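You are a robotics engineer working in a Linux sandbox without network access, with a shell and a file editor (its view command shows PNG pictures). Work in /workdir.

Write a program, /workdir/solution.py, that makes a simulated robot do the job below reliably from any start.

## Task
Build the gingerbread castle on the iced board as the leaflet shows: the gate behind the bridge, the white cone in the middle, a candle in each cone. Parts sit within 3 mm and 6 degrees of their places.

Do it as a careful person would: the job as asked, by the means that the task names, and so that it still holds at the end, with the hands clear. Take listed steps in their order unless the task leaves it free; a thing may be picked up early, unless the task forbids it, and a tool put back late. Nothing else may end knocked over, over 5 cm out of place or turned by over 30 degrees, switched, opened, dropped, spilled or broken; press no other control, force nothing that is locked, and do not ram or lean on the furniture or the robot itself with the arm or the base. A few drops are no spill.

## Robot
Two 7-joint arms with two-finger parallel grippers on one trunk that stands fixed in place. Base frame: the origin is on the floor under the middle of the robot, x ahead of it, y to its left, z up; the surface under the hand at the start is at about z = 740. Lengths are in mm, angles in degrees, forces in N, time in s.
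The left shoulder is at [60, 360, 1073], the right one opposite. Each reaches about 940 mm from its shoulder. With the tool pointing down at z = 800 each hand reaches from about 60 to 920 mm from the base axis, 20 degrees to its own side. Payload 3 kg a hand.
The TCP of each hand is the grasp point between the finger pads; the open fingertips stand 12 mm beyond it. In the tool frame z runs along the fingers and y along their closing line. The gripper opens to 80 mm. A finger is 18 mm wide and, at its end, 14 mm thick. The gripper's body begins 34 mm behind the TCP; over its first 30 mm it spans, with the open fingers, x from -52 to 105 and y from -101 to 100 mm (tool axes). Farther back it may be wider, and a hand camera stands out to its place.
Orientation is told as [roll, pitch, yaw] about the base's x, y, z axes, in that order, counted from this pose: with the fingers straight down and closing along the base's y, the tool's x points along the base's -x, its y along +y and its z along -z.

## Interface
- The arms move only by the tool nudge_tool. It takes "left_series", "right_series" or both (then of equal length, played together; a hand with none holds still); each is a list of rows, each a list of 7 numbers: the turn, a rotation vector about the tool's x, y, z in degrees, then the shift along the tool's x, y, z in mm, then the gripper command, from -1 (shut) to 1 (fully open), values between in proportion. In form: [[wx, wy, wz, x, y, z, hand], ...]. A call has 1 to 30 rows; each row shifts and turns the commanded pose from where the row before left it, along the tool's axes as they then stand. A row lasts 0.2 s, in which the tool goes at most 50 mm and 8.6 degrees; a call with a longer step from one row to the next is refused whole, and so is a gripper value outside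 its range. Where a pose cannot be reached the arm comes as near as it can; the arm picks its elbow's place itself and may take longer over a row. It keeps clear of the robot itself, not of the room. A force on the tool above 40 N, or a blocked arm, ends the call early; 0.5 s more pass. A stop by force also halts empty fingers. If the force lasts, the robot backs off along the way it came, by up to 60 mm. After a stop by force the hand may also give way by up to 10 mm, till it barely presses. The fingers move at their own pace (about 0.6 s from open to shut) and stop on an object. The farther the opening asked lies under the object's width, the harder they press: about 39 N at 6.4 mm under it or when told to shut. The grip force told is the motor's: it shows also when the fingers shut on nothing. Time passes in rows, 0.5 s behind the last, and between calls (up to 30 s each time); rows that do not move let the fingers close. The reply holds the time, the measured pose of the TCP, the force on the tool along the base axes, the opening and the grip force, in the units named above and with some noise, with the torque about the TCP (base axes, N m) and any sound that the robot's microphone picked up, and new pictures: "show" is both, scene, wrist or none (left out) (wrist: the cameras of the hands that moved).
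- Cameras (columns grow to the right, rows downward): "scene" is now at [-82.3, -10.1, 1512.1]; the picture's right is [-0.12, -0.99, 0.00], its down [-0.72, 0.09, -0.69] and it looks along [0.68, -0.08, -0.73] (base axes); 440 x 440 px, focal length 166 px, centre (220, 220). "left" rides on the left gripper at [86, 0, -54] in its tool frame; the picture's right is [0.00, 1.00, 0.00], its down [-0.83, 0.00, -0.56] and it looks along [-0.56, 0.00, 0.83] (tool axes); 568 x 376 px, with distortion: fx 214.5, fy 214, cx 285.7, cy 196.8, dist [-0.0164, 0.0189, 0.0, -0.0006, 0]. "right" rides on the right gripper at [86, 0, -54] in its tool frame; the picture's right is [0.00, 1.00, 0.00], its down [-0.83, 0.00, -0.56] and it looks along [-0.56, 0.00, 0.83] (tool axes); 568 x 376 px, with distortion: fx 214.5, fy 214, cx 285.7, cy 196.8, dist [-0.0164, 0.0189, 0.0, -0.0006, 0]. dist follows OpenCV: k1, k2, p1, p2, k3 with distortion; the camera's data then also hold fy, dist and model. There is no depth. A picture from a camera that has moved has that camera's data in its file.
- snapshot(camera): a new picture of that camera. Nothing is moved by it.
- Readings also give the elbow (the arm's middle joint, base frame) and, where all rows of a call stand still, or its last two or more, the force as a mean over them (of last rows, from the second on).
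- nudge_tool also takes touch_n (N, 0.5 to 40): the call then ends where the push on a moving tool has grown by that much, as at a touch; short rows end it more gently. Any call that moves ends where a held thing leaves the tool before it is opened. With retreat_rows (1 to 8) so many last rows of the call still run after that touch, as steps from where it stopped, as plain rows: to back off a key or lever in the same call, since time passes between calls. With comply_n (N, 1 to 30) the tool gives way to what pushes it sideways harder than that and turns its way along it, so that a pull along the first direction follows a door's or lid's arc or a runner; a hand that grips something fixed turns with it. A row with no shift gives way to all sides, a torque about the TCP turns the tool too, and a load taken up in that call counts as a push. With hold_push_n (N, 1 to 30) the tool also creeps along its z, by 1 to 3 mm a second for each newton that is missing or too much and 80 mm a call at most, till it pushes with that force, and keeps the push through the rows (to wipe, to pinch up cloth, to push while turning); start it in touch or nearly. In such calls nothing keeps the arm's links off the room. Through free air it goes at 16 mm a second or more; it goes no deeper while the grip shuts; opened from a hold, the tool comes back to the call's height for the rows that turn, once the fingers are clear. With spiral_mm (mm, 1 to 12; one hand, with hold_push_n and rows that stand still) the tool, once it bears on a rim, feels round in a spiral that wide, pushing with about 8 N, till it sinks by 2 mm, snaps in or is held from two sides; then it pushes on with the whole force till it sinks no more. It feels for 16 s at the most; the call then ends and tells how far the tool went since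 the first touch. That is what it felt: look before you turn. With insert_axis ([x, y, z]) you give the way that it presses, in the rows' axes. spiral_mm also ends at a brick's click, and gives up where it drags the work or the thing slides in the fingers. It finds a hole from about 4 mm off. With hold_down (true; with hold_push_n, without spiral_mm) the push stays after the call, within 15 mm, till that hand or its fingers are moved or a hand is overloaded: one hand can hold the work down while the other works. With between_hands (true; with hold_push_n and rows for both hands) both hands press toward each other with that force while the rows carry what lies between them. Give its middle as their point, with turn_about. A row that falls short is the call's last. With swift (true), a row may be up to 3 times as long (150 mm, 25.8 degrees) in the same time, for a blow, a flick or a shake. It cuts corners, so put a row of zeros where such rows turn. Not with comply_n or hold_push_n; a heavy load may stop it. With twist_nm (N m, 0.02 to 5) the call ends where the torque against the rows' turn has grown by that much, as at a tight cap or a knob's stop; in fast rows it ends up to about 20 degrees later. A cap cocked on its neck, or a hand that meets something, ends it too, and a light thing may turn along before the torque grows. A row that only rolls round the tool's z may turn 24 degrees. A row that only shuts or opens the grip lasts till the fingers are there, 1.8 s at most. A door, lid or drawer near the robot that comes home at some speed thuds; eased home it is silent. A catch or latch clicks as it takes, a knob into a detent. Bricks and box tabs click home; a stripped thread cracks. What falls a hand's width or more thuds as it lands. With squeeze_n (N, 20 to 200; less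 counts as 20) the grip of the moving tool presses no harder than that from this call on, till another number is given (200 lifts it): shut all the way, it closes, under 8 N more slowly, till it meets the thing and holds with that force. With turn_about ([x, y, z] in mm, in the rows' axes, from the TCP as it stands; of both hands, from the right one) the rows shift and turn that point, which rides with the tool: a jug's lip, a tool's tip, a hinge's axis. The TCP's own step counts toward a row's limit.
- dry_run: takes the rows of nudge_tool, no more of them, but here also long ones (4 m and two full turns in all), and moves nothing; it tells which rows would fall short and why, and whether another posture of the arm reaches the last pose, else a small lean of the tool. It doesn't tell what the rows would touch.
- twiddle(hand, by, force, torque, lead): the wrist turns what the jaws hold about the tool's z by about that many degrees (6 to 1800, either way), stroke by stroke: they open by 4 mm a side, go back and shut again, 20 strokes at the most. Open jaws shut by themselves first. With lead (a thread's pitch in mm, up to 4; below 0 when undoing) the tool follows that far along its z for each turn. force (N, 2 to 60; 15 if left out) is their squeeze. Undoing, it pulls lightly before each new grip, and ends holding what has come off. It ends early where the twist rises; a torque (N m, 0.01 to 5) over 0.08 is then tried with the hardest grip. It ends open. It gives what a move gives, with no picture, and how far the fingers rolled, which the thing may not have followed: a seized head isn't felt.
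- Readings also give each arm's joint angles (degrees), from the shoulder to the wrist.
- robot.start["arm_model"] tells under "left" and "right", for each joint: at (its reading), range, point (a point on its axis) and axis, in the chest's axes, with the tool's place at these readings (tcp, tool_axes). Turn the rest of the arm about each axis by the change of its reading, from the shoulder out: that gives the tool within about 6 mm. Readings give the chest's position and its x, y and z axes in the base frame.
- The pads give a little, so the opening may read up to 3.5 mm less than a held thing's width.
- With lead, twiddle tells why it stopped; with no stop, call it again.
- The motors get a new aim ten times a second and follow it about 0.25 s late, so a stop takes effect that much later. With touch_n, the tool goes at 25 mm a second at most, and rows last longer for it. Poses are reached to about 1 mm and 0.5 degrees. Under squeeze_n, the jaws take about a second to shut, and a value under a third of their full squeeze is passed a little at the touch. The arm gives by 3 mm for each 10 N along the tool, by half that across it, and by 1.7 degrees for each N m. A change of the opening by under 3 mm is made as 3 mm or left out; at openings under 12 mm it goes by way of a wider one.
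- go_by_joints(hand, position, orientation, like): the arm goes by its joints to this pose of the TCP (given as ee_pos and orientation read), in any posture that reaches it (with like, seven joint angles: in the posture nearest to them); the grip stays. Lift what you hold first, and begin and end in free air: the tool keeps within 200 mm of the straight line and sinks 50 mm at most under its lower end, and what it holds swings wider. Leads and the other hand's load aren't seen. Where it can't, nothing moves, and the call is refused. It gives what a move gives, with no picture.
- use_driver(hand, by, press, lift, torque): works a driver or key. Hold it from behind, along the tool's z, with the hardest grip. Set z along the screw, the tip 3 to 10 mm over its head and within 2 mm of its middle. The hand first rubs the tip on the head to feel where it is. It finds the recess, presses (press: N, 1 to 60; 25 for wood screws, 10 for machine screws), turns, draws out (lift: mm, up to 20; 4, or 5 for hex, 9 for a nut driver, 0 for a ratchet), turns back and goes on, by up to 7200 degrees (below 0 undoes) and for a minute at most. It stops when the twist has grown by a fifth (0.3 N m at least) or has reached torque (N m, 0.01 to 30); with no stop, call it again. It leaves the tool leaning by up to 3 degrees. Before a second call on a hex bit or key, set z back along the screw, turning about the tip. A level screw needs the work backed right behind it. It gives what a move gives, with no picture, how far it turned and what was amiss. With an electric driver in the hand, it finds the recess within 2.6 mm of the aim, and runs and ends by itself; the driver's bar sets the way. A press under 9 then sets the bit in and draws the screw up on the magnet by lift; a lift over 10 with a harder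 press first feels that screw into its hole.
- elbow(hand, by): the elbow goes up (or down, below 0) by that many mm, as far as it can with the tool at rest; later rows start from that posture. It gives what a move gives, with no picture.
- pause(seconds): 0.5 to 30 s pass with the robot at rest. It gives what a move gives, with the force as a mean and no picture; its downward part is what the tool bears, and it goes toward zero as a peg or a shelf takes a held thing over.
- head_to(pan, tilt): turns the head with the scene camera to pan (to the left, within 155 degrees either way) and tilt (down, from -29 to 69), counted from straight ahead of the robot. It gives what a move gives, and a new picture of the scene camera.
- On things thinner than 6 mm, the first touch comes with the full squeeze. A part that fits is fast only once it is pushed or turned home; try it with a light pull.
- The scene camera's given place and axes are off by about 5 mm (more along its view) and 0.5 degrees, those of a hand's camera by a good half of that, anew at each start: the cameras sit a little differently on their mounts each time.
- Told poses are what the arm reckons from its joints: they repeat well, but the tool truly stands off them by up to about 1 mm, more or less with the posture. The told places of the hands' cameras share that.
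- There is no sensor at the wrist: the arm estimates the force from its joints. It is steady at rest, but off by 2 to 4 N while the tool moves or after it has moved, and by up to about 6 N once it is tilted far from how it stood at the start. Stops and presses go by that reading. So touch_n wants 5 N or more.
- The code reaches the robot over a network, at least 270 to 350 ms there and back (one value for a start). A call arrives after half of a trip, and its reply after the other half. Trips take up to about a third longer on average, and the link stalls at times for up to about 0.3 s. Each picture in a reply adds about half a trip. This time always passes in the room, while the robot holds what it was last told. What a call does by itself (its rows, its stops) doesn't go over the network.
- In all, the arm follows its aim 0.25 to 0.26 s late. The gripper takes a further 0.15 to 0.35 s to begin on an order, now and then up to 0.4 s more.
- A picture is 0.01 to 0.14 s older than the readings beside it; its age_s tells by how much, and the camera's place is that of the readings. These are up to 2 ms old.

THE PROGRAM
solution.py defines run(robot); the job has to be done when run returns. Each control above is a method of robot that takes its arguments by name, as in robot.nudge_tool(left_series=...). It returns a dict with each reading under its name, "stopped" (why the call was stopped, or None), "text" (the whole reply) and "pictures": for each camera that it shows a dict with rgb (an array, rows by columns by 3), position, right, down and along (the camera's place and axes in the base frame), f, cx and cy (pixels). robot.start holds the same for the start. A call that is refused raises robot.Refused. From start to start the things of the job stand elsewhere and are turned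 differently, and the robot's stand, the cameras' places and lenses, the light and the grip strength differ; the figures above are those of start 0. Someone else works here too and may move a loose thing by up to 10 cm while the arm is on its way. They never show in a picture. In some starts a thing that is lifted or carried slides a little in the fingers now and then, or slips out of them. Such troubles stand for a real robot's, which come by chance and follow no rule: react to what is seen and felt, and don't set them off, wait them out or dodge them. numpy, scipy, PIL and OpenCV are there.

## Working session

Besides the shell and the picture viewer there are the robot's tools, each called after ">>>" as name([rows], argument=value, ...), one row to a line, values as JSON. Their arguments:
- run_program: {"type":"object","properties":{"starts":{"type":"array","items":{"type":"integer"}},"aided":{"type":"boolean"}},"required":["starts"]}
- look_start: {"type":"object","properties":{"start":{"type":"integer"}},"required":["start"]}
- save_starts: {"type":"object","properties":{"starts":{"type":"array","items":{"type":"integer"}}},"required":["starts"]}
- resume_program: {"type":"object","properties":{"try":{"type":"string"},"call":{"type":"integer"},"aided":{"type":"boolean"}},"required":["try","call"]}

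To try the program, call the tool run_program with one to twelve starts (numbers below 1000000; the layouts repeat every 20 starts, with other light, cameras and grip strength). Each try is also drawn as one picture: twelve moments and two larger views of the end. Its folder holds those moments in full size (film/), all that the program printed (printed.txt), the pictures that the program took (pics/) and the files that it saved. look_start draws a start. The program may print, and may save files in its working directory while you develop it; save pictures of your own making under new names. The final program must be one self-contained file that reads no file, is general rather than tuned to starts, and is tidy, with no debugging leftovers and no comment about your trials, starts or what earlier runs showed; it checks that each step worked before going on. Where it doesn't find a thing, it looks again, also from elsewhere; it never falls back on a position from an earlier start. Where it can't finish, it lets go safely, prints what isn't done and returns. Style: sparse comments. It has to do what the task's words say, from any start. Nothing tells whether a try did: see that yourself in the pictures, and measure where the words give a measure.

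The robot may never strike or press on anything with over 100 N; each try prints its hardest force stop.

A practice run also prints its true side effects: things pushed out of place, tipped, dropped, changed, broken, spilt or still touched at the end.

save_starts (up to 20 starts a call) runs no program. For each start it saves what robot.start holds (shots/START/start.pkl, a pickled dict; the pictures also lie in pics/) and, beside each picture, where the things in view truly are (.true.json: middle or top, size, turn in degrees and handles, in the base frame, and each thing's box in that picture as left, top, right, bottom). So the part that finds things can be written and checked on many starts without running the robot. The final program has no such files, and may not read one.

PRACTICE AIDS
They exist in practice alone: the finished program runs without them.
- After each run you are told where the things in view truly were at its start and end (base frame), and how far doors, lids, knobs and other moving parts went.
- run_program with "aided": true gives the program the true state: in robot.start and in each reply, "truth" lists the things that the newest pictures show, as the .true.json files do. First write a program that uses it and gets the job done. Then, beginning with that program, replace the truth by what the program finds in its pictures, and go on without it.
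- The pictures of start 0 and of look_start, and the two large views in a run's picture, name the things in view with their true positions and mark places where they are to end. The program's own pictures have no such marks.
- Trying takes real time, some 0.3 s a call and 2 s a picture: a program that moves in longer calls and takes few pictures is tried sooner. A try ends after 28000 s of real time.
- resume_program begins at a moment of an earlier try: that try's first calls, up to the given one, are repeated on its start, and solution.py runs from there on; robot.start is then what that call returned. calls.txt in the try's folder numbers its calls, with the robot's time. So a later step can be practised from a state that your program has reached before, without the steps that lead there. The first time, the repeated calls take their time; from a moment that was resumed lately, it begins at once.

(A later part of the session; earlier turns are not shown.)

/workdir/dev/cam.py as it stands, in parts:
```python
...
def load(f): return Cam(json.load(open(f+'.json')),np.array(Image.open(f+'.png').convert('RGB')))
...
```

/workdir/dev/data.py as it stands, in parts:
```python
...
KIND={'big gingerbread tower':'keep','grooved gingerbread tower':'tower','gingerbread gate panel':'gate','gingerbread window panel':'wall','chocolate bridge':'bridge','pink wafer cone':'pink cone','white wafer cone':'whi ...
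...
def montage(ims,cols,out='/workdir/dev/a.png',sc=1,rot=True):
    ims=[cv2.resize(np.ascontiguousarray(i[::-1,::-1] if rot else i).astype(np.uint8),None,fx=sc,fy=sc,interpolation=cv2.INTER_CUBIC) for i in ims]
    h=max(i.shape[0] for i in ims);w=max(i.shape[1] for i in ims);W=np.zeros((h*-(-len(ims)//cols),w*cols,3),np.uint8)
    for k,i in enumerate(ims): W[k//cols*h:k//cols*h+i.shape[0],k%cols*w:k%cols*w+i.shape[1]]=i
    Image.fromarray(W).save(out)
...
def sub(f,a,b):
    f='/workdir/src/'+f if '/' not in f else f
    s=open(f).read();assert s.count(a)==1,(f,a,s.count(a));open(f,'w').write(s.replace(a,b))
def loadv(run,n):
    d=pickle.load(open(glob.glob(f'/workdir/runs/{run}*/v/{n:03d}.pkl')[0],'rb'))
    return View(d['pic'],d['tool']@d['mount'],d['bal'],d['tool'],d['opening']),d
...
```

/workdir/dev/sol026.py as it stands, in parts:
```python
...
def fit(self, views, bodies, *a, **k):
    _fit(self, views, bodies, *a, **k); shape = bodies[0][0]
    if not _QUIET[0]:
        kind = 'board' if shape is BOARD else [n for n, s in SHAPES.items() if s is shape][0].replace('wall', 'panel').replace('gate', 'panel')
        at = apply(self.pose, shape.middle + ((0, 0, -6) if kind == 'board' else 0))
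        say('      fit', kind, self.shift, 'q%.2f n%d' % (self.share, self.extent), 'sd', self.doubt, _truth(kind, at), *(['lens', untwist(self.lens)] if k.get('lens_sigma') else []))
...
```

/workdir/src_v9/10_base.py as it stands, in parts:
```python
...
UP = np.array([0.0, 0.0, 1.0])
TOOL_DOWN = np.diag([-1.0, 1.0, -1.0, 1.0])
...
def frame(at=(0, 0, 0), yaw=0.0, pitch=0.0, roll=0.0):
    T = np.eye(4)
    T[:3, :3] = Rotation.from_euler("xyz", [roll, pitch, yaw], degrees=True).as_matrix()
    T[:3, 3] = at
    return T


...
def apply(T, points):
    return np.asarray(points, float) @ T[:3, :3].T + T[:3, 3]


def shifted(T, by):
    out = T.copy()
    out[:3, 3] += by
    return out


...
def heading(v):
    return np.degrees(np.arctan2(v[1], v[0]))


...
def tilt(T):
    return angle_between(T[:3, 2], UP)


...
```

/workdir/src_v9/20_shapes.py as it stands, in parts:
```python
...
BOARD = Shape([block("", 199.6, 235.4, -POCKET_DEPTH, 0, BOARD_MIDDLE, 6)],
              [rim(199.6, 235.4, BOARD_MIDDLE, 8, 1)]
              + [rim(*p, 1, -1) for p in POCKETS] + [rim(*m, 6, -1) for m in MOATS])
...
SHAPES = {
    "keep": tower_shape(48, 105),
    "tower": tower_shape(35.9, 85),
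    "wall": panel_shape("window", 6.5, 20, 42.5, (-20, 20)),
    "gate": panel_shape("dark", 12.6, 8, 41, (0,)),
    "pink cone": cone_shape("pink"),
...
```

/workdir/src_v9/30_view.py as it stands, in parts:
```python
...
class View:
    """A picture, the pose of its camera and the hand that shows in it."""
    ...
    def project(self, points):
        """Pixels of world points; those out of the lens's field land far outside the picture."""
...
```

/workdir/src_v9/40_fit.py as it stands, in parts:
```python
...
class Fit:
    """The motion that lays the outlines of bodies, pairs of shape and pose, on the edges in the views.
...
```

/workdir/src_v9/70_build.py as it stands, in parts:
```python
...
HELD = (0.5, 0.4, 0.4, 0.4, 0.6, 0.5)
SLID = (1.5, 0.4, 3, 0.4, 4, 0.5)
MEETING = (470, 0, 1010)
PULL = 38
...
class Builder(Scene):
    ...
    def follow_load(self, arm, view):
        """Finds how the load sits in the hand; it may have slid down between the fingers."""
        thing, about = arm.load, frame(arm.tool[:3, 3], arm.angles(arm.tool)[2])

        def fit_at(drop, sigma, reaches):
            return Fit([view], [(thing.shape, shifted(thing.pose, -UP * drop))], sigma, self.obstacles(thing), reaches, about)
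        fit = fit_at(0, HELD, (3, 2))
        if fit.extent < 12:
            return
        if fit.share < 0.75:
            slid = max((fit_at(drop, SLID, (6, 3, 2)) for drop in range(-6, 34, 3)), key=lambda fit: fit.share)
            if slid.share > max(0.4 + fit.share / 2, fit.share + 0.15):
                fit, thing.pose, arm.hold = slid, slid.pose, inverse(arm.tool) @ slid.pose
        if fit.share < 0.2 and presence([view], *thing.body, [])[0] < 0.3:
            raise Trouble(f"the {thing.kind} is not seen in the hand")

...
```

View /workdir/dev/a.png

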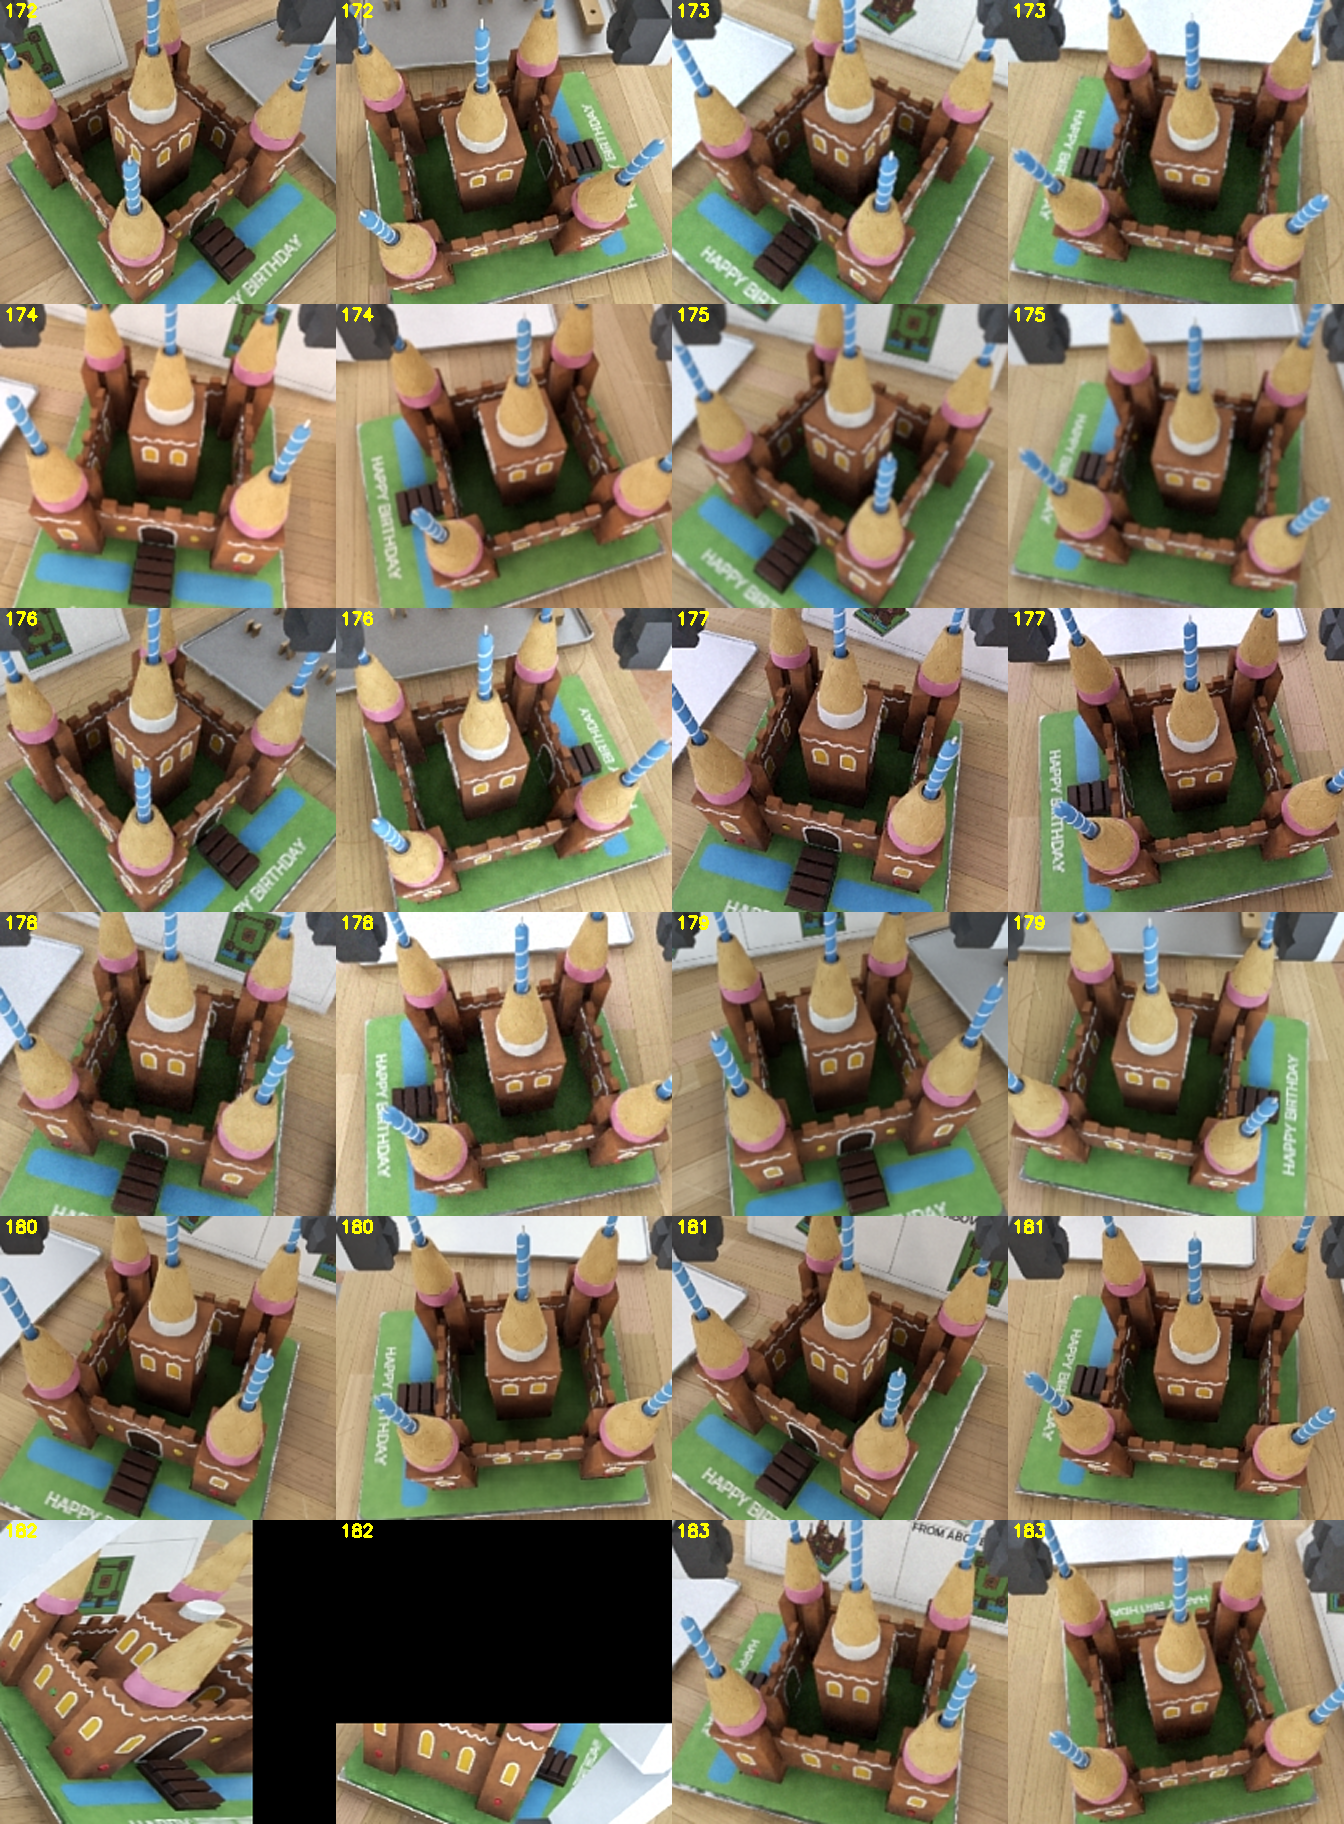

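```bash
cd /workdir; sed -n '408,422p' runs/031_start175/log.txt | grep -v "fit board" | cut -c1-170; echo ...; sed -n '487,545p' runs/031_start175/log.txt | grep -v "fit board\|near err\|fit pink\|stop right" | cut -c1-150 | head -32; grep -h SLID runs/031*/log.txt runs/023*/log.txt runs/018*/log.txt | cut -c1-100
```

```text
    stop right stopped in row 4 (right hand): touch [] [-0.3, 0.4, 0.5] t=950 [ 588.4 -133.   939.1] open 5.5
    feel True err [-0.3 -0.4 19.9] [ 0.3 -0.2 -0.1] F [-0.3, 0.4, 0.5]
  look 118 right [ 587.4 -133.   947. ] [ 0.  -2.7 64.2] open 5.5 t=952 elb [ 201. -312. 1364.]
      fit candle [ 0.1 -0.2  0.1  0.  -0.  -0. ] q0.84 n46 sd [0.4 0.1 0.4 0.3 0.6 0.5] 
      fit pink cone [-0.2 -0.1  0.  -0.   0.   0. ] q0.59 n125 sd [0.2 0.2 0.3 0.  0.  0. ] 
    feel False err [-0.1 -0.2 -0. ] [ 0.  -0.1  0.2] F [-1.0, 1.5, 0.1]
    near err [ 0.2 -0.1  1.7] [ 0.1 -0.2 -0.4]
    stop right stopped in row 4 (right hand): touch [] [-0.1, 1.7, 0.0] t=957 [ 589.1 -132.5  938.9] open 5.5
    feel True err [ 0.6  0.2 19.7] [-0.1  0.3  0.1] F [-0.1, 1.7, 0.0]
    stop right stopped in row 4 (right hand): touch [] [-0.1, 1.9, -0.2] t=959 [ 587.9 -132.2  939.1] open 5.5
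    feel True err [-0.6  0.5 19.9] [0.1 0.1 0.1] F [-0.1, 1.9, -0.2]
  look 119 right [ 587.9 -133.  1013.2] [ 0.1 -3.  64.2] open 5.5 t=964 elb [ 173. -319. 1377.]
      fit candle [0.1 0.  0.  0.  0.  0. ] q0.84 n46 sd [0.4 0.1 0.4 0.3 0.6 0.5] 
...
    feel True err [ 0.4  0.1 19.6] [0.1 0.  0. ] F [-0.8, 1.1, 0.4]
    feel True err [ 0.4 -0.2 19.5] [0.1 0.  0. ] F [0.1, 1.1, 0.9]
  look 128 right [ 587.2 -130.8  946.4] [-0.1 -2.6 64.4] open 5.5 t=1033 elb [ 202. -312. 1363.]
      fit candle [0.  0.2 0.  0.  0.  0. ] q0.77 n46 sd [0.5 0.1 0.4 0.4 0.6 0.5] 
    feel False err [ 0.1  0.1 -0.1] [0.1 0.  0. ] F [0.9, 1.5, -0.4]
  look 129 right [ 588.7 -132.2  946.6] [-0.1 -2.6 64.4] open 5.5 t=1036 elb [ 203. -313. 1363.]
      fit candle [0.  0.2 0.  0.1 0.  0. ] q0.78 n46 sd [0.5 0.1 0.4 0.4 0.6 0.5] 
    feel False err [ 0.3 -0.4  0.5] [-0.4  0.2  0. ] F [1.0, 1.7, 0.8]
    feel True err [ 0.2  0.6 19.4] [ 0.1  0.  -0.1] F [0.1, 1.5, 1.0]
    feel True err [ 0.6 -0.2 19.1] [ 0.1 -0.8 -0.1] F [0.3, 1.2, -0.3]
  look 130 right [ 589.  -132.2 1013.7] [ 0.1 -2.9 64.4] open 5.5 t=1048 elb [ 174. -320. 1376.]
      fit candle [ 0.1 -0.   0.1  0.   0.   0. ] q0.81 n46 sd [0.5 0.1 0.4 0.3 0.6 0.5] 
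    feel False err [-0.2  0.1  0.4] [ 0.1  0.2 -0.1] F [-0.7, 0.4, 1.0]
  look 131 right [ 588.7 -132.4  947.3] [ 0.  -2.4 64.5] open 5.5 t=1052 elb [ 203. -313. 1363.]
      fit candle [ 0. -0.  0.  0.  0.  0.] q0.79 n46 sd [0.5 0.1 0.4 0.3 0.6 0.5] 
    feel False err [-0.3  0.3  0.6] [-0.2 -0.3  0. ] F [-1.1, -0.2, 0.5]
    feel True err [-0.7  0.5 19.5] [ 0.1  0.2 -0.1] F [-0.8, 0.6, -0.2]
    feel True err [ 0.1 -0.7 19.3] [-0.2 -0.3  0. ] F [-0.8, 0.6, 0.3]
  look 132 right [ 590.7 -132.5  946.8] [ 0.1 -2.9 64.4] open 5.5 t=1061 elb [ 204. -313. 1362.]
      fit candle [0.  0.1 0.  0.  0.  0. ] q0.74 n46 sd [0.5 0.1 0.4 0.4 0.6 0.5] 
    feel False err [ 0.1 -0.6  0.1] [-0.1 -0.3  0. ] F [-0.2, 1.0, -1.1]
  look 133 right [ 588.8 -133.3  946.8] [ 0.1 -2.9 64.4] open 5.5 t=1064 elb [ 203. -314. 1363.]
      fit candle [0.  0.1 0.  0.  0.  0. ] q0.76 n46 sd [0.5 0.1 0.4 0.4 0.6 0.5] 
    feel False err [-0.5  0.8 -0.3] [0.1 0.2 0.4] F [-0.2, 1.4, -0.7]
    feel True err [ 0.4 -0.3  5.4] [-0.1 -0.3 -0. ] F [0.3, 1.9, 0.2]
  look 134 right [ 586.9 -134.   961.6] [ 0.1 -2.9 64.4] open 20.4 t=1075 elb [ 195. -316. 1367.]
PLAN 17 candle right direct cost 0.0 grasp 0 [-0. 45.] [ 0.1 64.4] short 0.0 0.2s
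  look 135 right [ 541.5 -460.4  832.1] [-0.1  0.2 45.1] open 24.5 t=1082 elb [ 226. -387. 1353.]
      fit candle [ 0.   0.2  0.  -0.   0.   0. ] q0.54 n81 sd [0.5 0.1 0.5 0.  0.  0. ] 
      fit candle [ 0.   0.3  0.  -0.   0.   0. ] q0.54 n81 sd [1.3 0.1 0.6 0.  0.  0. ] 
    feel False err [-0.1  0.2 -0.1] [-0.2 -0.2 -0.1] F [-0.1, 0.8, 0.2]
  look 136 right [ 540.3 -460.8  776.7] [ 0.2 -0.2 45.1] open 24.5 t=1087 elb [ 265. -395. 1325.]
    SLID candle [  3.3  -0.1 -12.5  -0.1  -3.2  -0. ]
    SLID candle [ 1.5 -0.   0.7  0.  -1.9 -0. ]
    SLID bridge [-0.   0.5 -1.8  1.   0.  -0. ]
    SLID candle [  2.8  -0.1 -22.4  -0.1  -2.6  -0. ]
    SLID keep [  0.1   0.4 -12.    0.1  -0.   -0.1]
    SLID candle [ -2.7   0.1 -14.   -0.    2.8   0. ]
    SLID candle [  2.7   0.3 -15.4   0.1  -2.6  -0. ]
    SLID bridge [ 0.   1.3 -6.   1.8  0.  -0. ]
    SLID candle [ 0.6  0.   3.6 -0.  -0.7 -0. ]
    SLID candle [ 0.7  0.  -8.9 -0.  -0.8 -0. ]
    SLID keep [  0.4   0.3 -20.6   0.2   0.   -0.2]
    SLID bridge [-0.2 -0.2 -3.1 -0.7  0.  -0.1]
    SLID tower [  0.3   1.5 -16.1   0.7  -0.2   0.1]
    SLID candle [ 0.6 -0.   1.   0.1 -0.8  0. ]
    SLID candle [  1.4  -0.  -11.9  -0.   -1.6  -0. ]
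    SLID candle [  4.3   0.  -16.4  -0.   -4.   -0. ]
    SLID tower [ -0.2  -1.4 -17.6   0.1   0.1  -0.1]
    SLID candle [ 2.1 -0.1 -0.4  0.  -2.6 -0. ]
    SLID candle [ 0.9 -0.1  2.2  0.  -1.6 -0. ]
    SLID bridge [-0.   0.6 -3.3 -1.7 -0.   0. ]
    SLID bridge [-0.1 -1.2  0.1 -5.2  0.  -0. ]
    SLID candle [ 1.7  0.  -0.1  0.1 -1.7  0. ]
    SLID candle [ 1.7  0.1  0.5  0.1 -1.9  0. ]
    SLID pink cone [-1.3  0.  -1.6 -0.1  0.2 -0. ]
    SLID candle [  1.7  -0.1 -16.6  -0.1  -1.7  -0. ]
```

```bash
cd /workdir; n=$(grep -n "SLID candle" runs/031_start175/log.txt | head -1 | cut -d: -f1); sed -n "$((n-9)),$((n+14))p" runs/031_start175/log.txt | grep -v "fit board" | cut -c1-170; cat dev/data.py | head -60
```

```text
PLAN 16 candle right direct cost 0.0 grasp 0 [-0. 45.] [-0.  64.5] short 0.0 0.2s
  look 114 right [ 539.9 -421.6  832.3] [ 0.   0.1 45. ] open 24.0 t=923 elb [ 223. -370. 1356.]
      fit candle [ 0.   0.1  0.  -0.   0.   0. ] q0.54 n82 sd [0.5 0.1 0.5 0.  0.  0. ] 
      fit candle [ 0.3  0.1  0.   0.   0.  -0. ] q0.53 n82 sd [1.5 0.1 0.6 0.  0.  0. ] 
    feel False err [ 0.7  0.3 -0. ] [-0.   0.1  0. ] F [-0.2, 0.5, 2.3]
  look 115 right [ 541.1 -421.   777.2] [ 0.   0.1 45. ] open 24.0 t=928 elb [ 265. -373. 1327.]
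      fit candle [-0.1  0.   0.   0.  -0.  -0. ] q0.55 n80 sd [0.5 0.1 0.5 0.  0.  0. ] 
      fit candle [-1.1  0.   0.1  0.  -0.  -0. ] q0.54 n80 sd [1.6 0.1 0.5 0.  0.  0. ] 
  look 116 right [ 588.2 -133.   998.1] [-0.6  0.3 64.5] open 5.5 t=938 elb [ 183. -315. 1372.]
    SLID candle [ -2.7   0.1 -14.   -0.    2.8   0. ]
      fit candle [-0. -0. -0. -0. -0.  0.] q0.84 n46 sd [0.4 0.1 0.4 0.3 0.6 0.5] 
      fit pink cone [-0.2 -0.2 -0.   0.   0.   0. ] q0.49 n116 sd [0.3 0.3 0.3 0.  0.  0. ] 
    feel False err [ 0.2 -0.1  0. ] [-0.2 -0.1  0.2] F [1.4, 1.7, -0.4]
  look 117 right [ 588.7 -132.6  946.7] [ 0.2 -2.8 64.3] open 5.5 t=944 elb [ 202. -312. 1363.]
      fit candle [-0.  0. -0.  0. -0.  0.] q0.85 n46 sd [0.4 0.1 0.4 0.3 0.6 0.5] 
      fit pink cone [-0.1 -0.   0.  -0.   0.  -0. ] q0.61 n127 sd [0.2 0.2 0.3 0.  0.  0. ] 
    feel False err [-0.1 -0.1  0.3] [-0.2 -0.2  0.2] F [0.5, 0.9, -0.5]
    near err [0.5 0.3 2.1] [ 0.   0.  -0.1]
    stop right stopped in row 4 (right hand): touch [] [-0.7, 0.7, 0.8] t=949 [ 589.6 -132.6  939.3] open 5.5
    feel True err [ 0.9  0.  20.1] [ 0.   0.  -0.1] F [-0.7, 0.7, 0.8]
    stop right stopped in row 4 (right hand): touch [] [-0.3, 0.4, 0.5] t=950 [ 588.4 -133.   939.1] open 5.5
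    feel True err [-0.3 -0.4 19.9] [ 0.3 -0.2 -0.1] F [-0.3, 0.4, 0.5]
import sys,glob,pickle,re,numpy as np
for f in sorted(glob.glob('/workdir/src/[0-9]*.py')): exec(compile(open(f).read(),f,'exec'))
from PIL import Image
NOM=np.eye(4);NOM[:3,:3]=np.array([[0,1,0],[-.8272,0,-.562],[-.562,0,.8272]]).T;NOM[:3,3]=[86,0,-54]
KIND={'big gingerbread tower':'keep','grooved gingerbread tower':'tower','gingerbread gate panel':'gate','gingerbread window panel':'wall','chocolate bridge':'bridge','pink wafer cone':'pink cone','white wafer cone':'white cone','birthday candle':'candle','iced cake board':'board'}
def toolof(r,h):
    a=r[h+'_orientation'];return frame(r[h+'_ee_pos'],a[2],a[1],a[0])@TOOL_DOWN
def truthof(L):
    T={}
    for l in L:
        for t in l[2].get('truth',[]): T[(t['name'],tuple(t['centre']))]=t
    out=[]
    for t in T.values():
        k=KIND[t['name']];P=frame([*t['centre'][:2],t['foot_top_z'][0]],t['yaw'])
        if k=='board': P=at_height(P,758)@frame([0,22,0])
        out.append((k,P))
    return out
def shape(k): return BOARD if k=='board' else SHAPES[k]
PAL={'green':(0,120,0),'icing':(0,110,0),'blue':(0,80,255),'crust':(255,60,0),'wafer':(220,200,0),'pink':(255,0,200),'cocoa':(0,200,200),'white':(90,90,90),'window':(0,0,255)}
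def classpic(v): return np.clip(sum(v.maps[k][...,None]*np.array(c) for k,c in PAL.items()),0,255).astype(np.uint8)
def montage(ims,cols,out='/workdir/dev/a.png',sc=1,rot=True):
    ims=[cv2.resize(np.ascontiguousarray(i[::-1,::-1] if rot else i).astype(np.uint8),None,fx=sc,fy=sc,interpolation=cv2.INTER_CUBIC) for i in ims]
    h=max(i.shape[0] for i in ims);w=max(i.shape[1] for i in ims);W=np.zeros((h*-(-len(ims)//cols),w*cols,3),np.uint8)
    for k,i in enumerate(ims): W[k//cols*h:k//cols*h+i.shape[0],k%cols*w:k%cols*w+i.shape[1]]=i
    Image.fromarray(W).save(out)
def loadrun(d): return pickle.load(open(f'/workdir/runs/{d}/log.pkl','rb'))
def viewof(l,mount=NOM,bal=NEUTRAL):
    n,c,r,last=l;tool=toolof(last,c);return View(r['pictures'][c],tool@mount,bal,tool,last[c+'_opening'])
def greenbal(vs):
    x=np.vstack([v.rgb[v.maps['icing']>.9] for v in vs]);return np.median(chroma(x),axis=1)-GREEN,np.median(x.mean(1))
np.set_printoptions(precision=2,suppress=True,linewidth=200)
def draw(v,items,S=3):
    im=cv2.resize(v.rgb.astype(np.uint8),None,fx=S,fy=S,interpolation=cv2.INTER_CUBIC)
    for i,(sh,P) in enumerate(items):
        p,n,c,s=outline(v,sh,P,v.hand+[o for j,o in enumerate(items) if j!=i]);px=v.project(p);g,cl=find_edges(v,px,n,c,2)
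        for q,gg,cc in zip(px,g,cl): cv2.circle(im,tuple(((q+.5)*S-.5).round().astype(int)),1,(0,255,255) if cc>.3 and abs(gg)<.7 else (255,255,0) if cc>.3 else (255,0,255),-1)
    return im
def calibrate(L,h,T,sel=('cal',)):
    vs=[viewof(l) for l in L if l[1]==h and l[0] in sel];bal=greenbal(vs)
    for v in vs:v.set_balance(bal)
    B=[P for k,P in T if k=='board'][0]
    f=Fit(vs,[(BOARD,B)],(20,20,.3,.05,.05,5),[],reaches=(10,10,6,4,2.5,2,2),lens_sigma=(4,4,6,.7,.7,.7))
    return f,bal,vs,B
def sub(f,a,b):
    f='/workdir/src/'+f if '/' not in f else f
    s=open(f).read();assert s.count(a)==1,(f,a,s.count(a));open(f,'w').write(s.replace(a,b))
def loadv(run,n):
    d=pickle.load(open(glob.glob(f'/workdir/runs/{run}*/v/{n:03d}.pkl')[0],'rb'))
    return View(d['pic'],d['tool']@d['mount'],d['bal'],d['tool'],d['opening']),d
def itemsof(d): return [(SHAPES[k],P) for k,P,_,_ in d['things']]+[(BOARD,d['board'])]
class _R:
    class Refused(Exception): pass
def mkbuilder(start):
    r=_R();r.start=pickle.load(open(f'/workdir/shots/{start%20}/start.pkl','rb'));b=Builder(r);b.find_board();return b
def builder(run,n):
    v,d=loadv(run,n);b=mkbuilder(int(glob.glob(f'/workdir/runs/{run}*')[0].split('start')[-1]));b.board=d['board'];b.trays=d.get('trays',[]);b.sockets=d.get('sockets',[])
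    for k,P,pl,_ in d['things']:
        t=Thing(k,P);b.things.append(t)
        if pl is not None: t.place=b.places[pl];t.place.thing=t
    return b
```

```bash
cd /workdir; for f in $(grep -l "SLID" runs/01[3-7]*/log.txt runs/026*/log.txt); do grep -A1 "SLID" $f | grep -v "^--" | paste - - | sed 's/  */ /g; s/sd \[[^]]*\]//' | cut -c1-190 | sed "s|^|${f:5:12}|"; done | head -50
```

```text
013_start41/ SLID pink cone [-1. 0.2 1.5 -0.3 0.2 -0. ]	 fit pink cone [-0. -0. -0. -0.2 0. 0. ] q0.88 n76  T(d[-0.8 -1.3 -0.4] yaw99 tilt0)
013_start41/ SLID candle [ 0.8 0. 0.7 0.1 -1.3 0. ]	 fit candle [-0. 0. 0. 0. -0. 0.] q0.81 n44  T(d[-0.4 -0.4 -1. ] yaw-72 tilt0)
013_start41/ SLID candle [ 1.5 0.1 0.1 0.1 -1.6 0. ]	 fit candle [ 0. 0. 0. 0. -0. 0.] q0.85 n42  T(d[-0.9 -1.1 0.4] yaw-59 tilt1)
013_start41/ SLID candle [ 0.1 0. 1.5 0. -0.9 -0. ]	 fit candle [-0. 0. -0. 0. -0. 0.] q0.85 n44  T(d[-121.1 20.5 -93.1] yaw-56 tilt0)
013_start42/ SLID wall [ 1.3 -0. -18.9 -0.1 -1.1 -0.1]	 fit panel [ 0. -0. 0. -0. -0. -0.] q0.87 n88  T(d[ 0.6 -0.2 0.2] yaw176 tilt0)
013_start43/ SLID bridge [ 0.3 -1.1 -1.7 -5.8 -0.1 0.1]	 fit bridge [ 0.1 0. -0. -0. -0. 0.1] q0.52 n57  
013_start43/ SLID candle [ 1. -0. 0.5 0. -1.1 -0. ]	 fit candle [-0. 0. -0. 0. -0. -0.] q0.84 n42  T(d[-0.2 0.2 -0.6] yaw-74 tilt0)
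013_start46/ SLID bridge [ 0.1 -1.2 -1. -5. -0. 0.1]	 fit bridge [ 0. 0. 0. -0. -0. 0.] q0.46 n58  
013_start46/ SLID candle [ 3.5 -0.1 -19.5 -0.1 -3. -0. ]	 fit candle [ 0. -0. 0. 0. 0. 0.] q0.89 n48  T(d[-1.2 -2.7 3.5] yaw-62 tilt0)
013_start49/ SLID bridge [ 0. 0.9 -5. 0.1 0. -0. ]	 fit bridge [-0. 0. -0. -0. 0. -0.] q0.51 n61  
013_start49/ SLID bridge [-0.2 0.1 3.2 -0.6 0. -0.1]	 fit bridge [-0.1 0. 0. -0. -0. -0. ] q0.34 n59  
013_start49/ SLID pink cone [-1.1 -0. -2.1 -0. -0. -0. ]	 fit pink cone [ 0. 0. -0. 0. 0. -0.] q0.86 n75  T(d[ 0.5 -0.9 -1.6] yaw-123 tilt0)
013_start49/ SLID candle [ 0.9 -0. 1. -0.1 -1.3 -0. ]	 fit candle [ 0. -0. 0. -0. -0. -0.] q0.81 n44  T(d[-0.3 0.3 -1. ] yaw-61 tilt0)
013_start49/ SLID candle [ 1.1 -0. 0.4 -0.1 -1.1 -0. ]	 fit candle [-0. -0. -0. -0. -0. -0.] q0.82 n44  T(d[ 62.8 56.7 -93.3] yaw-61 tilt0)
013_start49/ SLID candle [ 1.6 -0. -11.8 -0. -1.8 0. ]	 fit candle [ 0. -0. -0. 0. -0. -0.] q0.89 n44  T(d[-0.4 -0.1 -0.2] yaw-62 tilt1)
013_start49/ SLID candle [ -1.6 0.1 -13.7 0.1 1.6 0. ]	 fit candle [-0. 0. -0. 0. -0. 0.] q0.91 n44  T(d[-0.2 0.5 -3.1] yaw-65 tilt0)
013_start50/ SLID bridge [ 0.1 1.3 -0.2 2.6 0. 0. ]	 fit bridge [ 0.1 0. -0. 0. 0. 0. ] q0.43 n59  
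013_start51/ SLID bridge [-0.1 -0.3 -3.5 -2. 0. -0.1]	 fit bridge [-0.1 -0. -0. 0. -0. -0. ] q0.44 n61  
013_start51/ SLID white cone [-1. -0. 1.7 -0.1 -0.3 -0. ]	 fit white cone [-0. -0. 0. -0.1 -0. -0. ] q0.82 n78  
013_start51/ SLID candle [ -0.4 0.1 -21.4 0. 0.3 0. ]	 fit candle [-0. 0. -0. 0. 0. 0.] q0.88 n52  T(d[ 0.3 0.7 -0.8] yaw-82 tilt0)
013_start51/ SLID candle [ 3.1 0. -16.2 -0. -3. -0. ]	 fit candle [ 0. -0. 0. -0. -0. -0.] q0.87 n44  T(d[-0.5 -1.6 3.5] yaw-82 tilt0)
013_start52/ SLID candle [ 1.8 0.1 -0.1 0.1 -2.2 -0. ]	 fit candle [ 0. 0. 0. 0. -0. -0.] q0.87 n44  T(d[-121.1 -16.3 -95.6] yaw-71 tilt0)
013_start52/ SLID candle [ 1.5 0.1 0.4 0.1 -2.3 0. ]	 fit candle [ 0. 0. 0. 0. -0. -0.] q0.89 n44  T(d[ 67.8 -54.3 -93.3] yaw-71 tilt0)
013_start58/ SLID wall [ 0.9 0.1 -18.5 0. -0.7 -0.1]	 fit panel [-0. -0. 0.1 0. -0. -0. ] q0.89 n87  T(d[-0.4 -0.2 -0.4] yaw-169 tilt0)
014_start64/ SLID pink cone [ -0.3 0.1 -12.8 -0.1 0.9 0. ]	 fit pink cone [-0. -0. 0.1 -0.1 -0. 0. ] q0.80 n99  T(d[ -24.7 319.2 -100.2] yaw-93 tilt0)
014_start67/ SLID pink cone [ -0.5 -0. -19.6 -0.1 0.6 0. ]	 fit pink cone [ 0. -0. -0. -0.1 0. 0. ] q0.75 n109  T(d[ 0. 1.1 -0.8] yaw-123 tilt0)
014_start67/ SLID white cone [ 1.1 0. -28. 0.1 -0.3 -0. ]	 fit white cone [ 0. 0. -0. 0. 0.1 -0. ] q0.78 n109  T(d[-0.1 0.2 -0.1] yaw-121 tilt0)
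014_start69/ SLID pink cone [ -0.1 0. -19.6 -0.1 1.1 -0. ]	 fit pink cone [ 0. 0. 0. -0.1 0. -0. ] q0.62 n109  T(d[ 0.1 0.3 -0.2] yaw-133 tilt0)
014_start70/ SLID keep [ -0.1 0.2 -18.3 0.1 -0.3 0.1]	 fit keep [-0. 0. 0. 0. -0. 0.1] q0.87 n147  T(d[ 0.5 -0.4 0.8] yaw-179 tilt0)
014_start70/ SLID tower [ -0.2 -0.4 -20.7 0.3 0.1 -0. ]	 fit tower [-0. -0. 0. 0. 0. -0.] q0.80 n100  T(d[ 0.4 -0.1 0.7] yaw-180 tilt0)
014_start70/ SLID tower [ 0.3 0.3 -19.4 0.2 -0.3 -0. ]	 fit tower [-0. 0.1 0. 0.1 -0. -0. ] q0.77 n96  T(d[ 0.5 -0.4 0.3] yaw-90 tilt0)
014_start72/ SLID tower [ -0.3 0.3 -35.6 -0.6 0.2 -0. ]	 fit tower [-0.1 0. 0. -0. 0. -0. ] q0.82 n98  T(d[-0.3 -0.1 0.4] yaw7 tilt0)
014_start73/ SLID tower [ 0.2 -1. -33.9 0.1 -0.1 -0. ]	 fit tower [ 0. 0. -0. 0. -0. -0.] q0.87 n89  T(d[-0.1 -0.5 -0.5] yaw174 tilt0)
015_start80/ SLID bridge [-0.1 1. -1.2 3.5 0. -0.1]	 fit bridge [ 0. -0. 0. 0. 0. -0.] q0.79 n68  
015_start82/ SLID wall [ -1.9 0. -20. 0. 0.8 -0.1]	 fit panel [-0.1 -0. 0. 0. -0.1 -0.1] q0.80 n94  T(d[ 0. -0.4 -0.1] yaw-94 tilt0)
015_start82/ SLID wall [ 0.8 -0.1 -19.6 -0. -1. -0.1]	 fit panel [-0. -0. 0. -0. -0.1 -0. ] q0.83 n94  T(d[ 0.3 -0.1 0.2] yaw176 tilt0)
015_start82/ SLID bridge [ 0. 0.7 -1.6 2.5 -0. 0. ]	 fit bridge [-0. 0. -0.1 0. -0. 0. ] q0.71 n63  
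015_start82/ SLID pink cone [-0.7 0. -1.7 0. -0.1 -0. ]	 fit pink cone [-0. 0. -0. 0. 0. 0.] q0.90 n76  T(d[ 1.2 -0.7 -0.6] yaw-125 tilt0)
015_start85/ SLID bridge [ 0. 0.6 -0.8 3.4 -0. 0.1]	 fit bridge [-0. 0. -0. 0. -0. 0.1] q0.84 n64  
015_start85/ SLID candle [ 0.1 0.1 1.8 0.1 -0.2 0. ]	 fit candle [-0. 0. 0. 0. -0. 0.] q0.85 n44  T(d[-0. -0.4 -0.8] yaw-68 tilt0)
015_start87/ SLID bridge [-0. 1.1 -1.4 3.7 0. -0. ]	 fit bridge [ 0. 0. -0. 0. 0. -0.] q0.76 n68  
015_start88/ SLID bridge [ 0.1 1.6 -5. 1.6 -0. 0.1]	 fit bridge [-0. 0. 0. -0. -0. 0.1] q0.70 n62  
015_start88/ SLID bridge [-0. 1. 1.3 1.2 -0. 0. ]	 fit bridge [-0. 0. 0. 0. -0.1 0. ] q0.70 n15  
015_start88/ SLID bridge [ 0. -1.1 -1.1 -1.1 -0. 0. ]	 fit bridge [-0. -0. -0. -0. -0. 0.] q0.66 n62  
015_start88/ SLID bridge [-0. 1. 1.1 1.2 -0. 0. ]	 fit bridge [-0. 0. 0. 0. -0.1 0. ] q0.72 n16  
015_start88/ SLID pink cone [-1.7 -0. 1.2 -0.1 0.6 0. ]	 fit pink cone [-0. -0. 0. -0. 0. 0.] q0.88 n72  T(d[-0.4 0.8 -1.2] yaw-143 tilt0)
015_start88/ SLID pink cone [-0.9 0.1 -2.6 -0. 0.5 0. ]	 fit pink cone [-0. 0. 0. -0. 0. -0.] q0.79 n82  T(d[ 0.4 -1.4 -0.6] yaw-127 tilt1)
015_start93/ SLID tower [ -0.4 -1.6 -20. -0.1 0.2 -0.1]	 fit tower [-0.1 -0. 0. 0. 0. -0.1] q0.82 n92  T(d[ 0.3 -1. 0.3] yaw174 tilt0)
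015_start93/ SLID bridge [-0. 1. -1.2 4.2 -0. -0. ]	 fit bridge [-0. 0. -0. 0. -0. 0.] q0.86 n63  
015_start93/ SLID pink cone [-0.8 -0.1 -2.7 0. -0. 0. ]	 fit pink cone [ 0. -0. -0. -0. 0. 0.] q0.90 n79  T(d[ 0.1 0.3 -0.2] yaw-96 tilt0)
```

```bash
cd /workdir; ls runs | tr '\n' ' ' | cut -c1-1500; cat > dev/slid.py <<'E'
exec(open('/workdir/dev/data.py').read())
import collections
res=collections.defaultdict(list)
for f in sorted(glob.glob('runs/01[3-7]*/v/*.pkl')+glob.glob('runs/026*/v/*.pkl')):
    d=pickle.load(open(f,'rb'))
    held=[t for t in d['things'] if t[3]]
    if not held or not d['truth'] or held[0][0]!=sys.argv[1]: continue
    k,P,_,_=held[0]; sh=SHAPES[k]
    ts=[t for t in d['truth'] if KIND[t['name']]==k and np.linalg.norm(np.array(t['centre'])-apply(P,sh.middle))<32]
    if not ts: continue
    v=View(d['pic'],d['tool']@d['mount'],d['bal'],d['tool'],d['opening'])
    others=[(SHAPES[k2],P2) for k2,P2,_,h in d['things'] if not h]+[(BOARD,d['board'])]
    about=frame(d['tool'][:3,3],heading((d['tool']@TOOL_DOWN)[:3,0]))
    def fit_at(drop,sigma,reaches): return Fit([v],[(sh,shifted(P,-UP*drop))],sigma,others,reaches,about)
    f0=fit_at(0,HELD,(3,2))
    if f0.share>=0.75 or f0.extent<12: continue
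    def err(pose): return (about[:3,:3].T@(apply(pose,sh.middle)-ts[0]['centre']))[[0,2]]
    row=[f[5:17],f[-7:-4],'q%.2f'%f0.share,err(P)]
    for name,sg in (('cur',SLID),('mid',(0.6,0.4,3,0.4,1.2,0.5)),('tight',(0.3,0.4,3,0.4,0.5,0.5))):
        s=max((fit_at(dr,sg,(6,3,2)) for dr in range(-6,34,3)),key=lambda f:f.share)
        row+=[name,'q%.2f'%s.share,err(s.pose).round(1),'%.1f'%tilt(s.pose)]
        res[name].append(err(s.pose))
    if np.linalg.norm(err(P))>3: print(*row,'true tilt',ts[0]['tilt'])
for n,e in res.items(): print(n,len(e),np.sqrt(np.mean(np.square(e),0)),np.abs(e).max(0))
E
python3 dev/slid.py candle | cut -c1-200
```

```text
002_start1 003_start0 004_start0 005_start0 006_start14 006_start17 006_start19 006_start3 006_start7 006_start8 007_start0 008_start0 009_start0 009_start14 009_start3 010_start20 010_start23 010_start28 010_start34 010_start36 010_start37 010_start39 011_start16 012_start16 013_start41 013_start42 013_start43 013_start45 013_start46 013_start49 013_start50 013_start51 013_start52 013_start55 013_start56 013_start58 014_start60 014_start61 014_start62 014_start64 014_start66 014_start67 014_start69 014_start70 014_start72 014_start73 015_start80 015_start82 015_start83 015_start84 015_start85 015_start87 015_start88 015_start93 015_start94 015_start96 015_start97 015_start99 016_start100 016_start101 016_start102 016_start104 016_start105 016_start106 016_start107 016_start108 016_start113 016_start114 016_start117 016_start119 017_start123 017_start128 017_start129 017_start130 017_start131 017_start132 017_start133 017_start134 017_start135 017_start136 017_start138 017_start139 018_start130 018_start140 018_start141 018_start142 018_start143 018_start144 018_start145 018_start146 018_start147 018_start148 018_start154 018_start157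 019_start0 020_start142 021_start142 022_start143 023_start160 023_start161 023_start162 023_start163 023_start164 023_start165 023_start166 023_start167 023_start168 023_start169 023_start170 023_start171 024_start17 025_start14 025_start17 026_start14 026_start17 027_start14 028_start14 029_start14 030_start14 031_start172 031_start173 031_sta
013_start46/ 135 q0.39 [ 0.99 16.03] cur q0.89 [ 2.9 -3.5] 2.7 mid q0.88 [ 1.3 -0.1] 0.1 tight q0.88 [1.1 0. ] 0.2 true tilt 0
013_start49/ 144 q0.44 [-0.58 12.02] cur q0.89 [0.2 0.2] 2.0 mid q0.86 [-0.1  0.7] 1.0 tight q0.79 [-0.5  1.6] 0.3 true tilt 1
013_start49/ 149 q0.42 [ 0.32 16.8 ] cur q0.91 [-0.5  3.1] 1.7 mid q0.92 [0.5 0.7] 0.3 tight q0.91 [0.4 1. ] 0.0 true tilt 0
013_start51/ 129 q0.43 [-0.65 22.27] cur q0.88 [-0.8  0.9] 0.1 mid q0.88 [-0.  -1.2] 1.1 tight q0.87 [-0.7  1. ] 0.2 true tilt 0
013_start51/ 145 q0.38 [-0.05 12.78] cur q0.88 [ 1.6 -3.5] 3.0 mid q0.88 [ 0.3 -0.5] 0.7 tight q0.87 [ 0.1 -0.3] 0.4 true tilt 0
016_start100 120 q0.45 [-0.7  17.12] cur q0.91 [-1.3  3.1] 1.1 mid q0.92 [-0.2 -0. ] 1.1 tight q0.90 [-0.7  1.4] 0.4 true tilt 0
017_start131 130 q0.37 [ 1.19 16.45] cur q0.85 [0.9 1. ] 0.5 mid q0.85 [0.9 1.1] 0.4 tight q0.87 [1.1 0.7] 0.2 true tilt 0
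cur 27 [0.94 1.45] [2.86 3.5 ]
mid 27 [0.58 0.81] [1.28 1.28]
tight 27 [0.59 1.1 ] [1.14 1.9 ]
```

```bash
cd /workdir; for k in "pink cone" tower keep wall bridge; do echo "== $k"; python3 dev/slid.py "$k" | cut -c1-170 | tail -7; done
```

```text
== pink cone
014_start69/ 086 q0.03 [-0.21 19.69] cur q0.62 [0.3 0.1] 0.9 mid q0.61 [-0.1  0.4] 0.1 tight q0.61 [-0.2  0.4] 0.2 true tilt 0
015_start88/ 096 q0.19 [-0.71  3.28] cur q0.80 [-1.4  0.6] 0.7 mid q0.81 [-0.9  0.1] 0.7 tight q0.77 [-0.8 -0.1] 0.3 true tilt 1
015_start93/ 086 q0.25 [0.45 2.98] cur q0.91 [-0.4  0.2] 0.2 mid q0.90 [-0.1  0. ] 0.2 tight q0.88 [ 0.3 -0.3] 0.1 true tilt 0
017_start135 099 q0.20 [-0.16  3.33] cur q0.84 [-0.6  0.8] 0.2 mid q0.84 [-0.6  0.7] 0.1 tight q0.82 [-0.3  0.4] 0.1 true tilt 0
cur 27 [0.84 0.9 ] [1.42 1.85]
mid 27 [0.58 0.63] [1.32 1.41]
tight 27 [0.61 0.57] [1.31 1.35]
== tower
016_start113 033 q0.36 [-0.51 12.29] cur q0.74 [-0.8 -0.6] 0.6 mid q0.75 [-0.8 -0.6] 0.6 tight q0.74 [-0.7 -0.8] 0.5 true tilt 0
016_start114 043 q0.32 [ 1.07 21.06] cur q0.79 [ 1. -0.] 0.5 mid q0.79 [ 1.1 -0.1] 0.4 tight q0.78 [ 1.2 -0.2] 0.4 true tilt 0
017_start129 033 q0.27 [ 0.71 19.07] cur q0.80 [-0.2 -0.7] 0.2 mid q0.78 [ 0.2 -1. ] 0.1 tight q0.75 [ 0.5 -1.3] 0.2 true tilt 0
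017_start131 038 q0.27 [ 1.2  20.82] cur q0.80 [0.5 1.1] 0.3 mid q0.78 [0.7 0.8] 0.3 tight q0.75 [1.  0.5] 0.3 true tilt 0
cur 80 [0.47 1.43] [1.08 6.88]
mid 80 [0.48 1.12] [1.11 6.9 ]
tight 80 [0.51 1.14] [1.2  7.17]
== keep
014_start70/ 015 q0.39 [-0.03 17.42] cur q0.88 [-0.4 -0.8] 0.5 mid q0.87 [-0.3 -0.9] 0.4 tight q0.86 [-0.2 -1. ] 0.3 true tilt 0
cur 11 [0.6  1.83] [0.84 5.83]
mid 11 [0.56 1.82] [0.75 5.82]
tight 11 [0.5  1.85] [0.71 5.9 ]
== wall
013_start42/ 061 q0.45 [-1.35 18.68] cur q0.88 [-0.6 -0.2] 1.3 mid q0.87 [-0.5 -0.2] 1.0 tight q0.84 [-1.4  0.6] 0.2 true tilt 0
013_start58/ 056 q0.47 [ 0.1  18.81] cur q0.90 [0.5 0.3] 0.6 mid q0.89 [0.4 0.6] 0.3 tight q0.88 [0.3 0.7] 0.3 true tilt 0
015_start82/ 046 q0.32 [ 1.96 20.08] cur q0.81 [0.5 0.1] 0.9 mid q0.79 [ 0.9 -0.1] 1.0 tight q0.74 [ 1.9 -0.8] 0.2 true tilt 0
015_start82/ 056 q0.38 [-0.5  19.38] cur q0.83 [-0.2 -0.3] 1.1 mid q0.83 [-0.3  0.1] 0.5 tight q0.82 [-0.4  0.1] 0.4 true tilt 0
cur 147 [0.66 7.35] [ 1.95 29.36]
mid 147 [0.51 7.56] [ 1.46 27.55]
tight 147 [0.53 7.75] [ 1.89 25.02]
== bridge
016_start114 099 q0.06 [1.18 7.11] cur q0.42 [2.3 0.9] 1.6 mid q0.39 [1.5 0.9] 0.3 tight q0.38 [1.2 1. ] 0.1 true tilt 2
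016_start114 100 q0.06 [1.18 7.11] cur q0.43 [2.3 0.8] 1.6 mid q0.40 [1.6 0.8] 0.3 tight q0.38 [1.2 0.9] 0.1 true tilt 2
016_start114 101 q0.06 [0.98 7.01] cur q0.44 [2.  0.7] 1.6 mid q0.41 [1.4 0.7] 0.5 tight q0.38 [1.  0.8] 0.4 true tilt 2
016_start114 102 q0.06 [1.08 7.01] cur q0.44 [2.1 0.4] 0.7 mid q0.41 [1.5 0.6] 0.4 tight q0.38 [1.1 0.7] 0.1 true tilt 2
cur 41 [1.78 1.59] [3.24 4.44]
mid 41 [1.13 1.89] [2.19 5.52]
tight 41 [1.03 2.22] [2.15 5.4 ]
```

```bash
cd /workdir; python3 - <<'E'
import sys; sys.path.insert(0,'dev')
from ed import sub
sub('src/70_build.py', "SLID = (1.5, 0.4, 3, 0.4, 4, 0.5)\n", "SLID = (0.6, 0.4, 3, 0.4, 1.2, 0.5)\nSWUNG = (1.5, 0.4, 3, 0.4, 4, 0.5)\n")
sub('src/70_build.py', """        if fit.share < 0.75:
            slid = max((fit_at(drop, SLID, (6, 3, 2)) for drop in range(-6, 34, 3)), key=lambda fit: fit.share)
""", """        for sigma in (SLID, SWUNG):
            if fit.share > 0.75:
                return
            slid = max((fit_at(drop, sigma, (6, 3, 2)) for drop in range(-6, 34, 3)), key=lambda fit: fit.share)
""")
E
cat dev/ts.py; python3 - <<'E'
exec(open('/workdir/dev/data.py').read())
seen=set()
for f in sorted(glob.glob('runs/014*/v/*.pkl')):
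    d=pickle.load(open(f,'rb'))
    for t in d['truth'] or []:
        if 'cone' in t['name'] and t['tilt']>50:
            key=(f[5:16],tuple(np.round(np.array(t['centre'])/8)))
            if key not in seen: seen.add(key); print(f[5:16],f[-7:-4],t['name'],t['centre'],t['tilt'],t['yaw'])
ims=[]
for n in (102,103,104):
    v,d=loadv('031_start182',n);c=v.project(np.array([[562,389,758.]]))[0].astype(int)
    ims.append(np.pad(v.rgb,((90,90),(90,90),(0,0)))[c[1]+40:c[1]+140,c[0]+30:c[0]+150])
montage(ims,3,sc=3)
E
```

```text
# first surveys of stored runs: how many things are found. usage: ts.py ARM(r/l/rl) PREFIX...
exec(open('/workdir/dev/data.py').read())
import time
for run in sorted(x.split('/')[-1] for p in sys.argv[2:] for x in glob.glob(f'/workdir/runs/{p}*')):
    try: L=open(f'/workdir/runs/{run}/log.txt').read().split('\n')
    except OSError: continue
    S=[i for i,l in enumerate(L) if l.startswith('  search')]
    looks=[[int(x.split()[1]) for x in L[:i] if x.startswith('  look')][-3:] for i in S[:4]]
    done=set();out=[]
    for ns in looks:
        vs,ds=zip(*[loadv(run,n) for n in ns]);a=ds[0]['arm']
        if a in done or a[0] not in sys.argv[1]: continue
        done.add(a);b=builder(run,ns[0]);t0=time.time()
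        c=b.centre+(0,315*SIDE[a],0);f,u=b.search(list(vs),c)
        out.append('%s %d uns %d minq %.2f %.0fs'%(a[0],len(f),len(u),min(b.refit(list(vs),t,RESTING,(3,2)).share for t in f),time.time()-t0))
    print(run,*out,flush=True)
014_start67 071 pink wafer cone [670.0, -98.0, 834.0] 58 -86.0
014_start69 067 pink wafer cone [576.0, 123.0, 753.0] 104 -50.0
```

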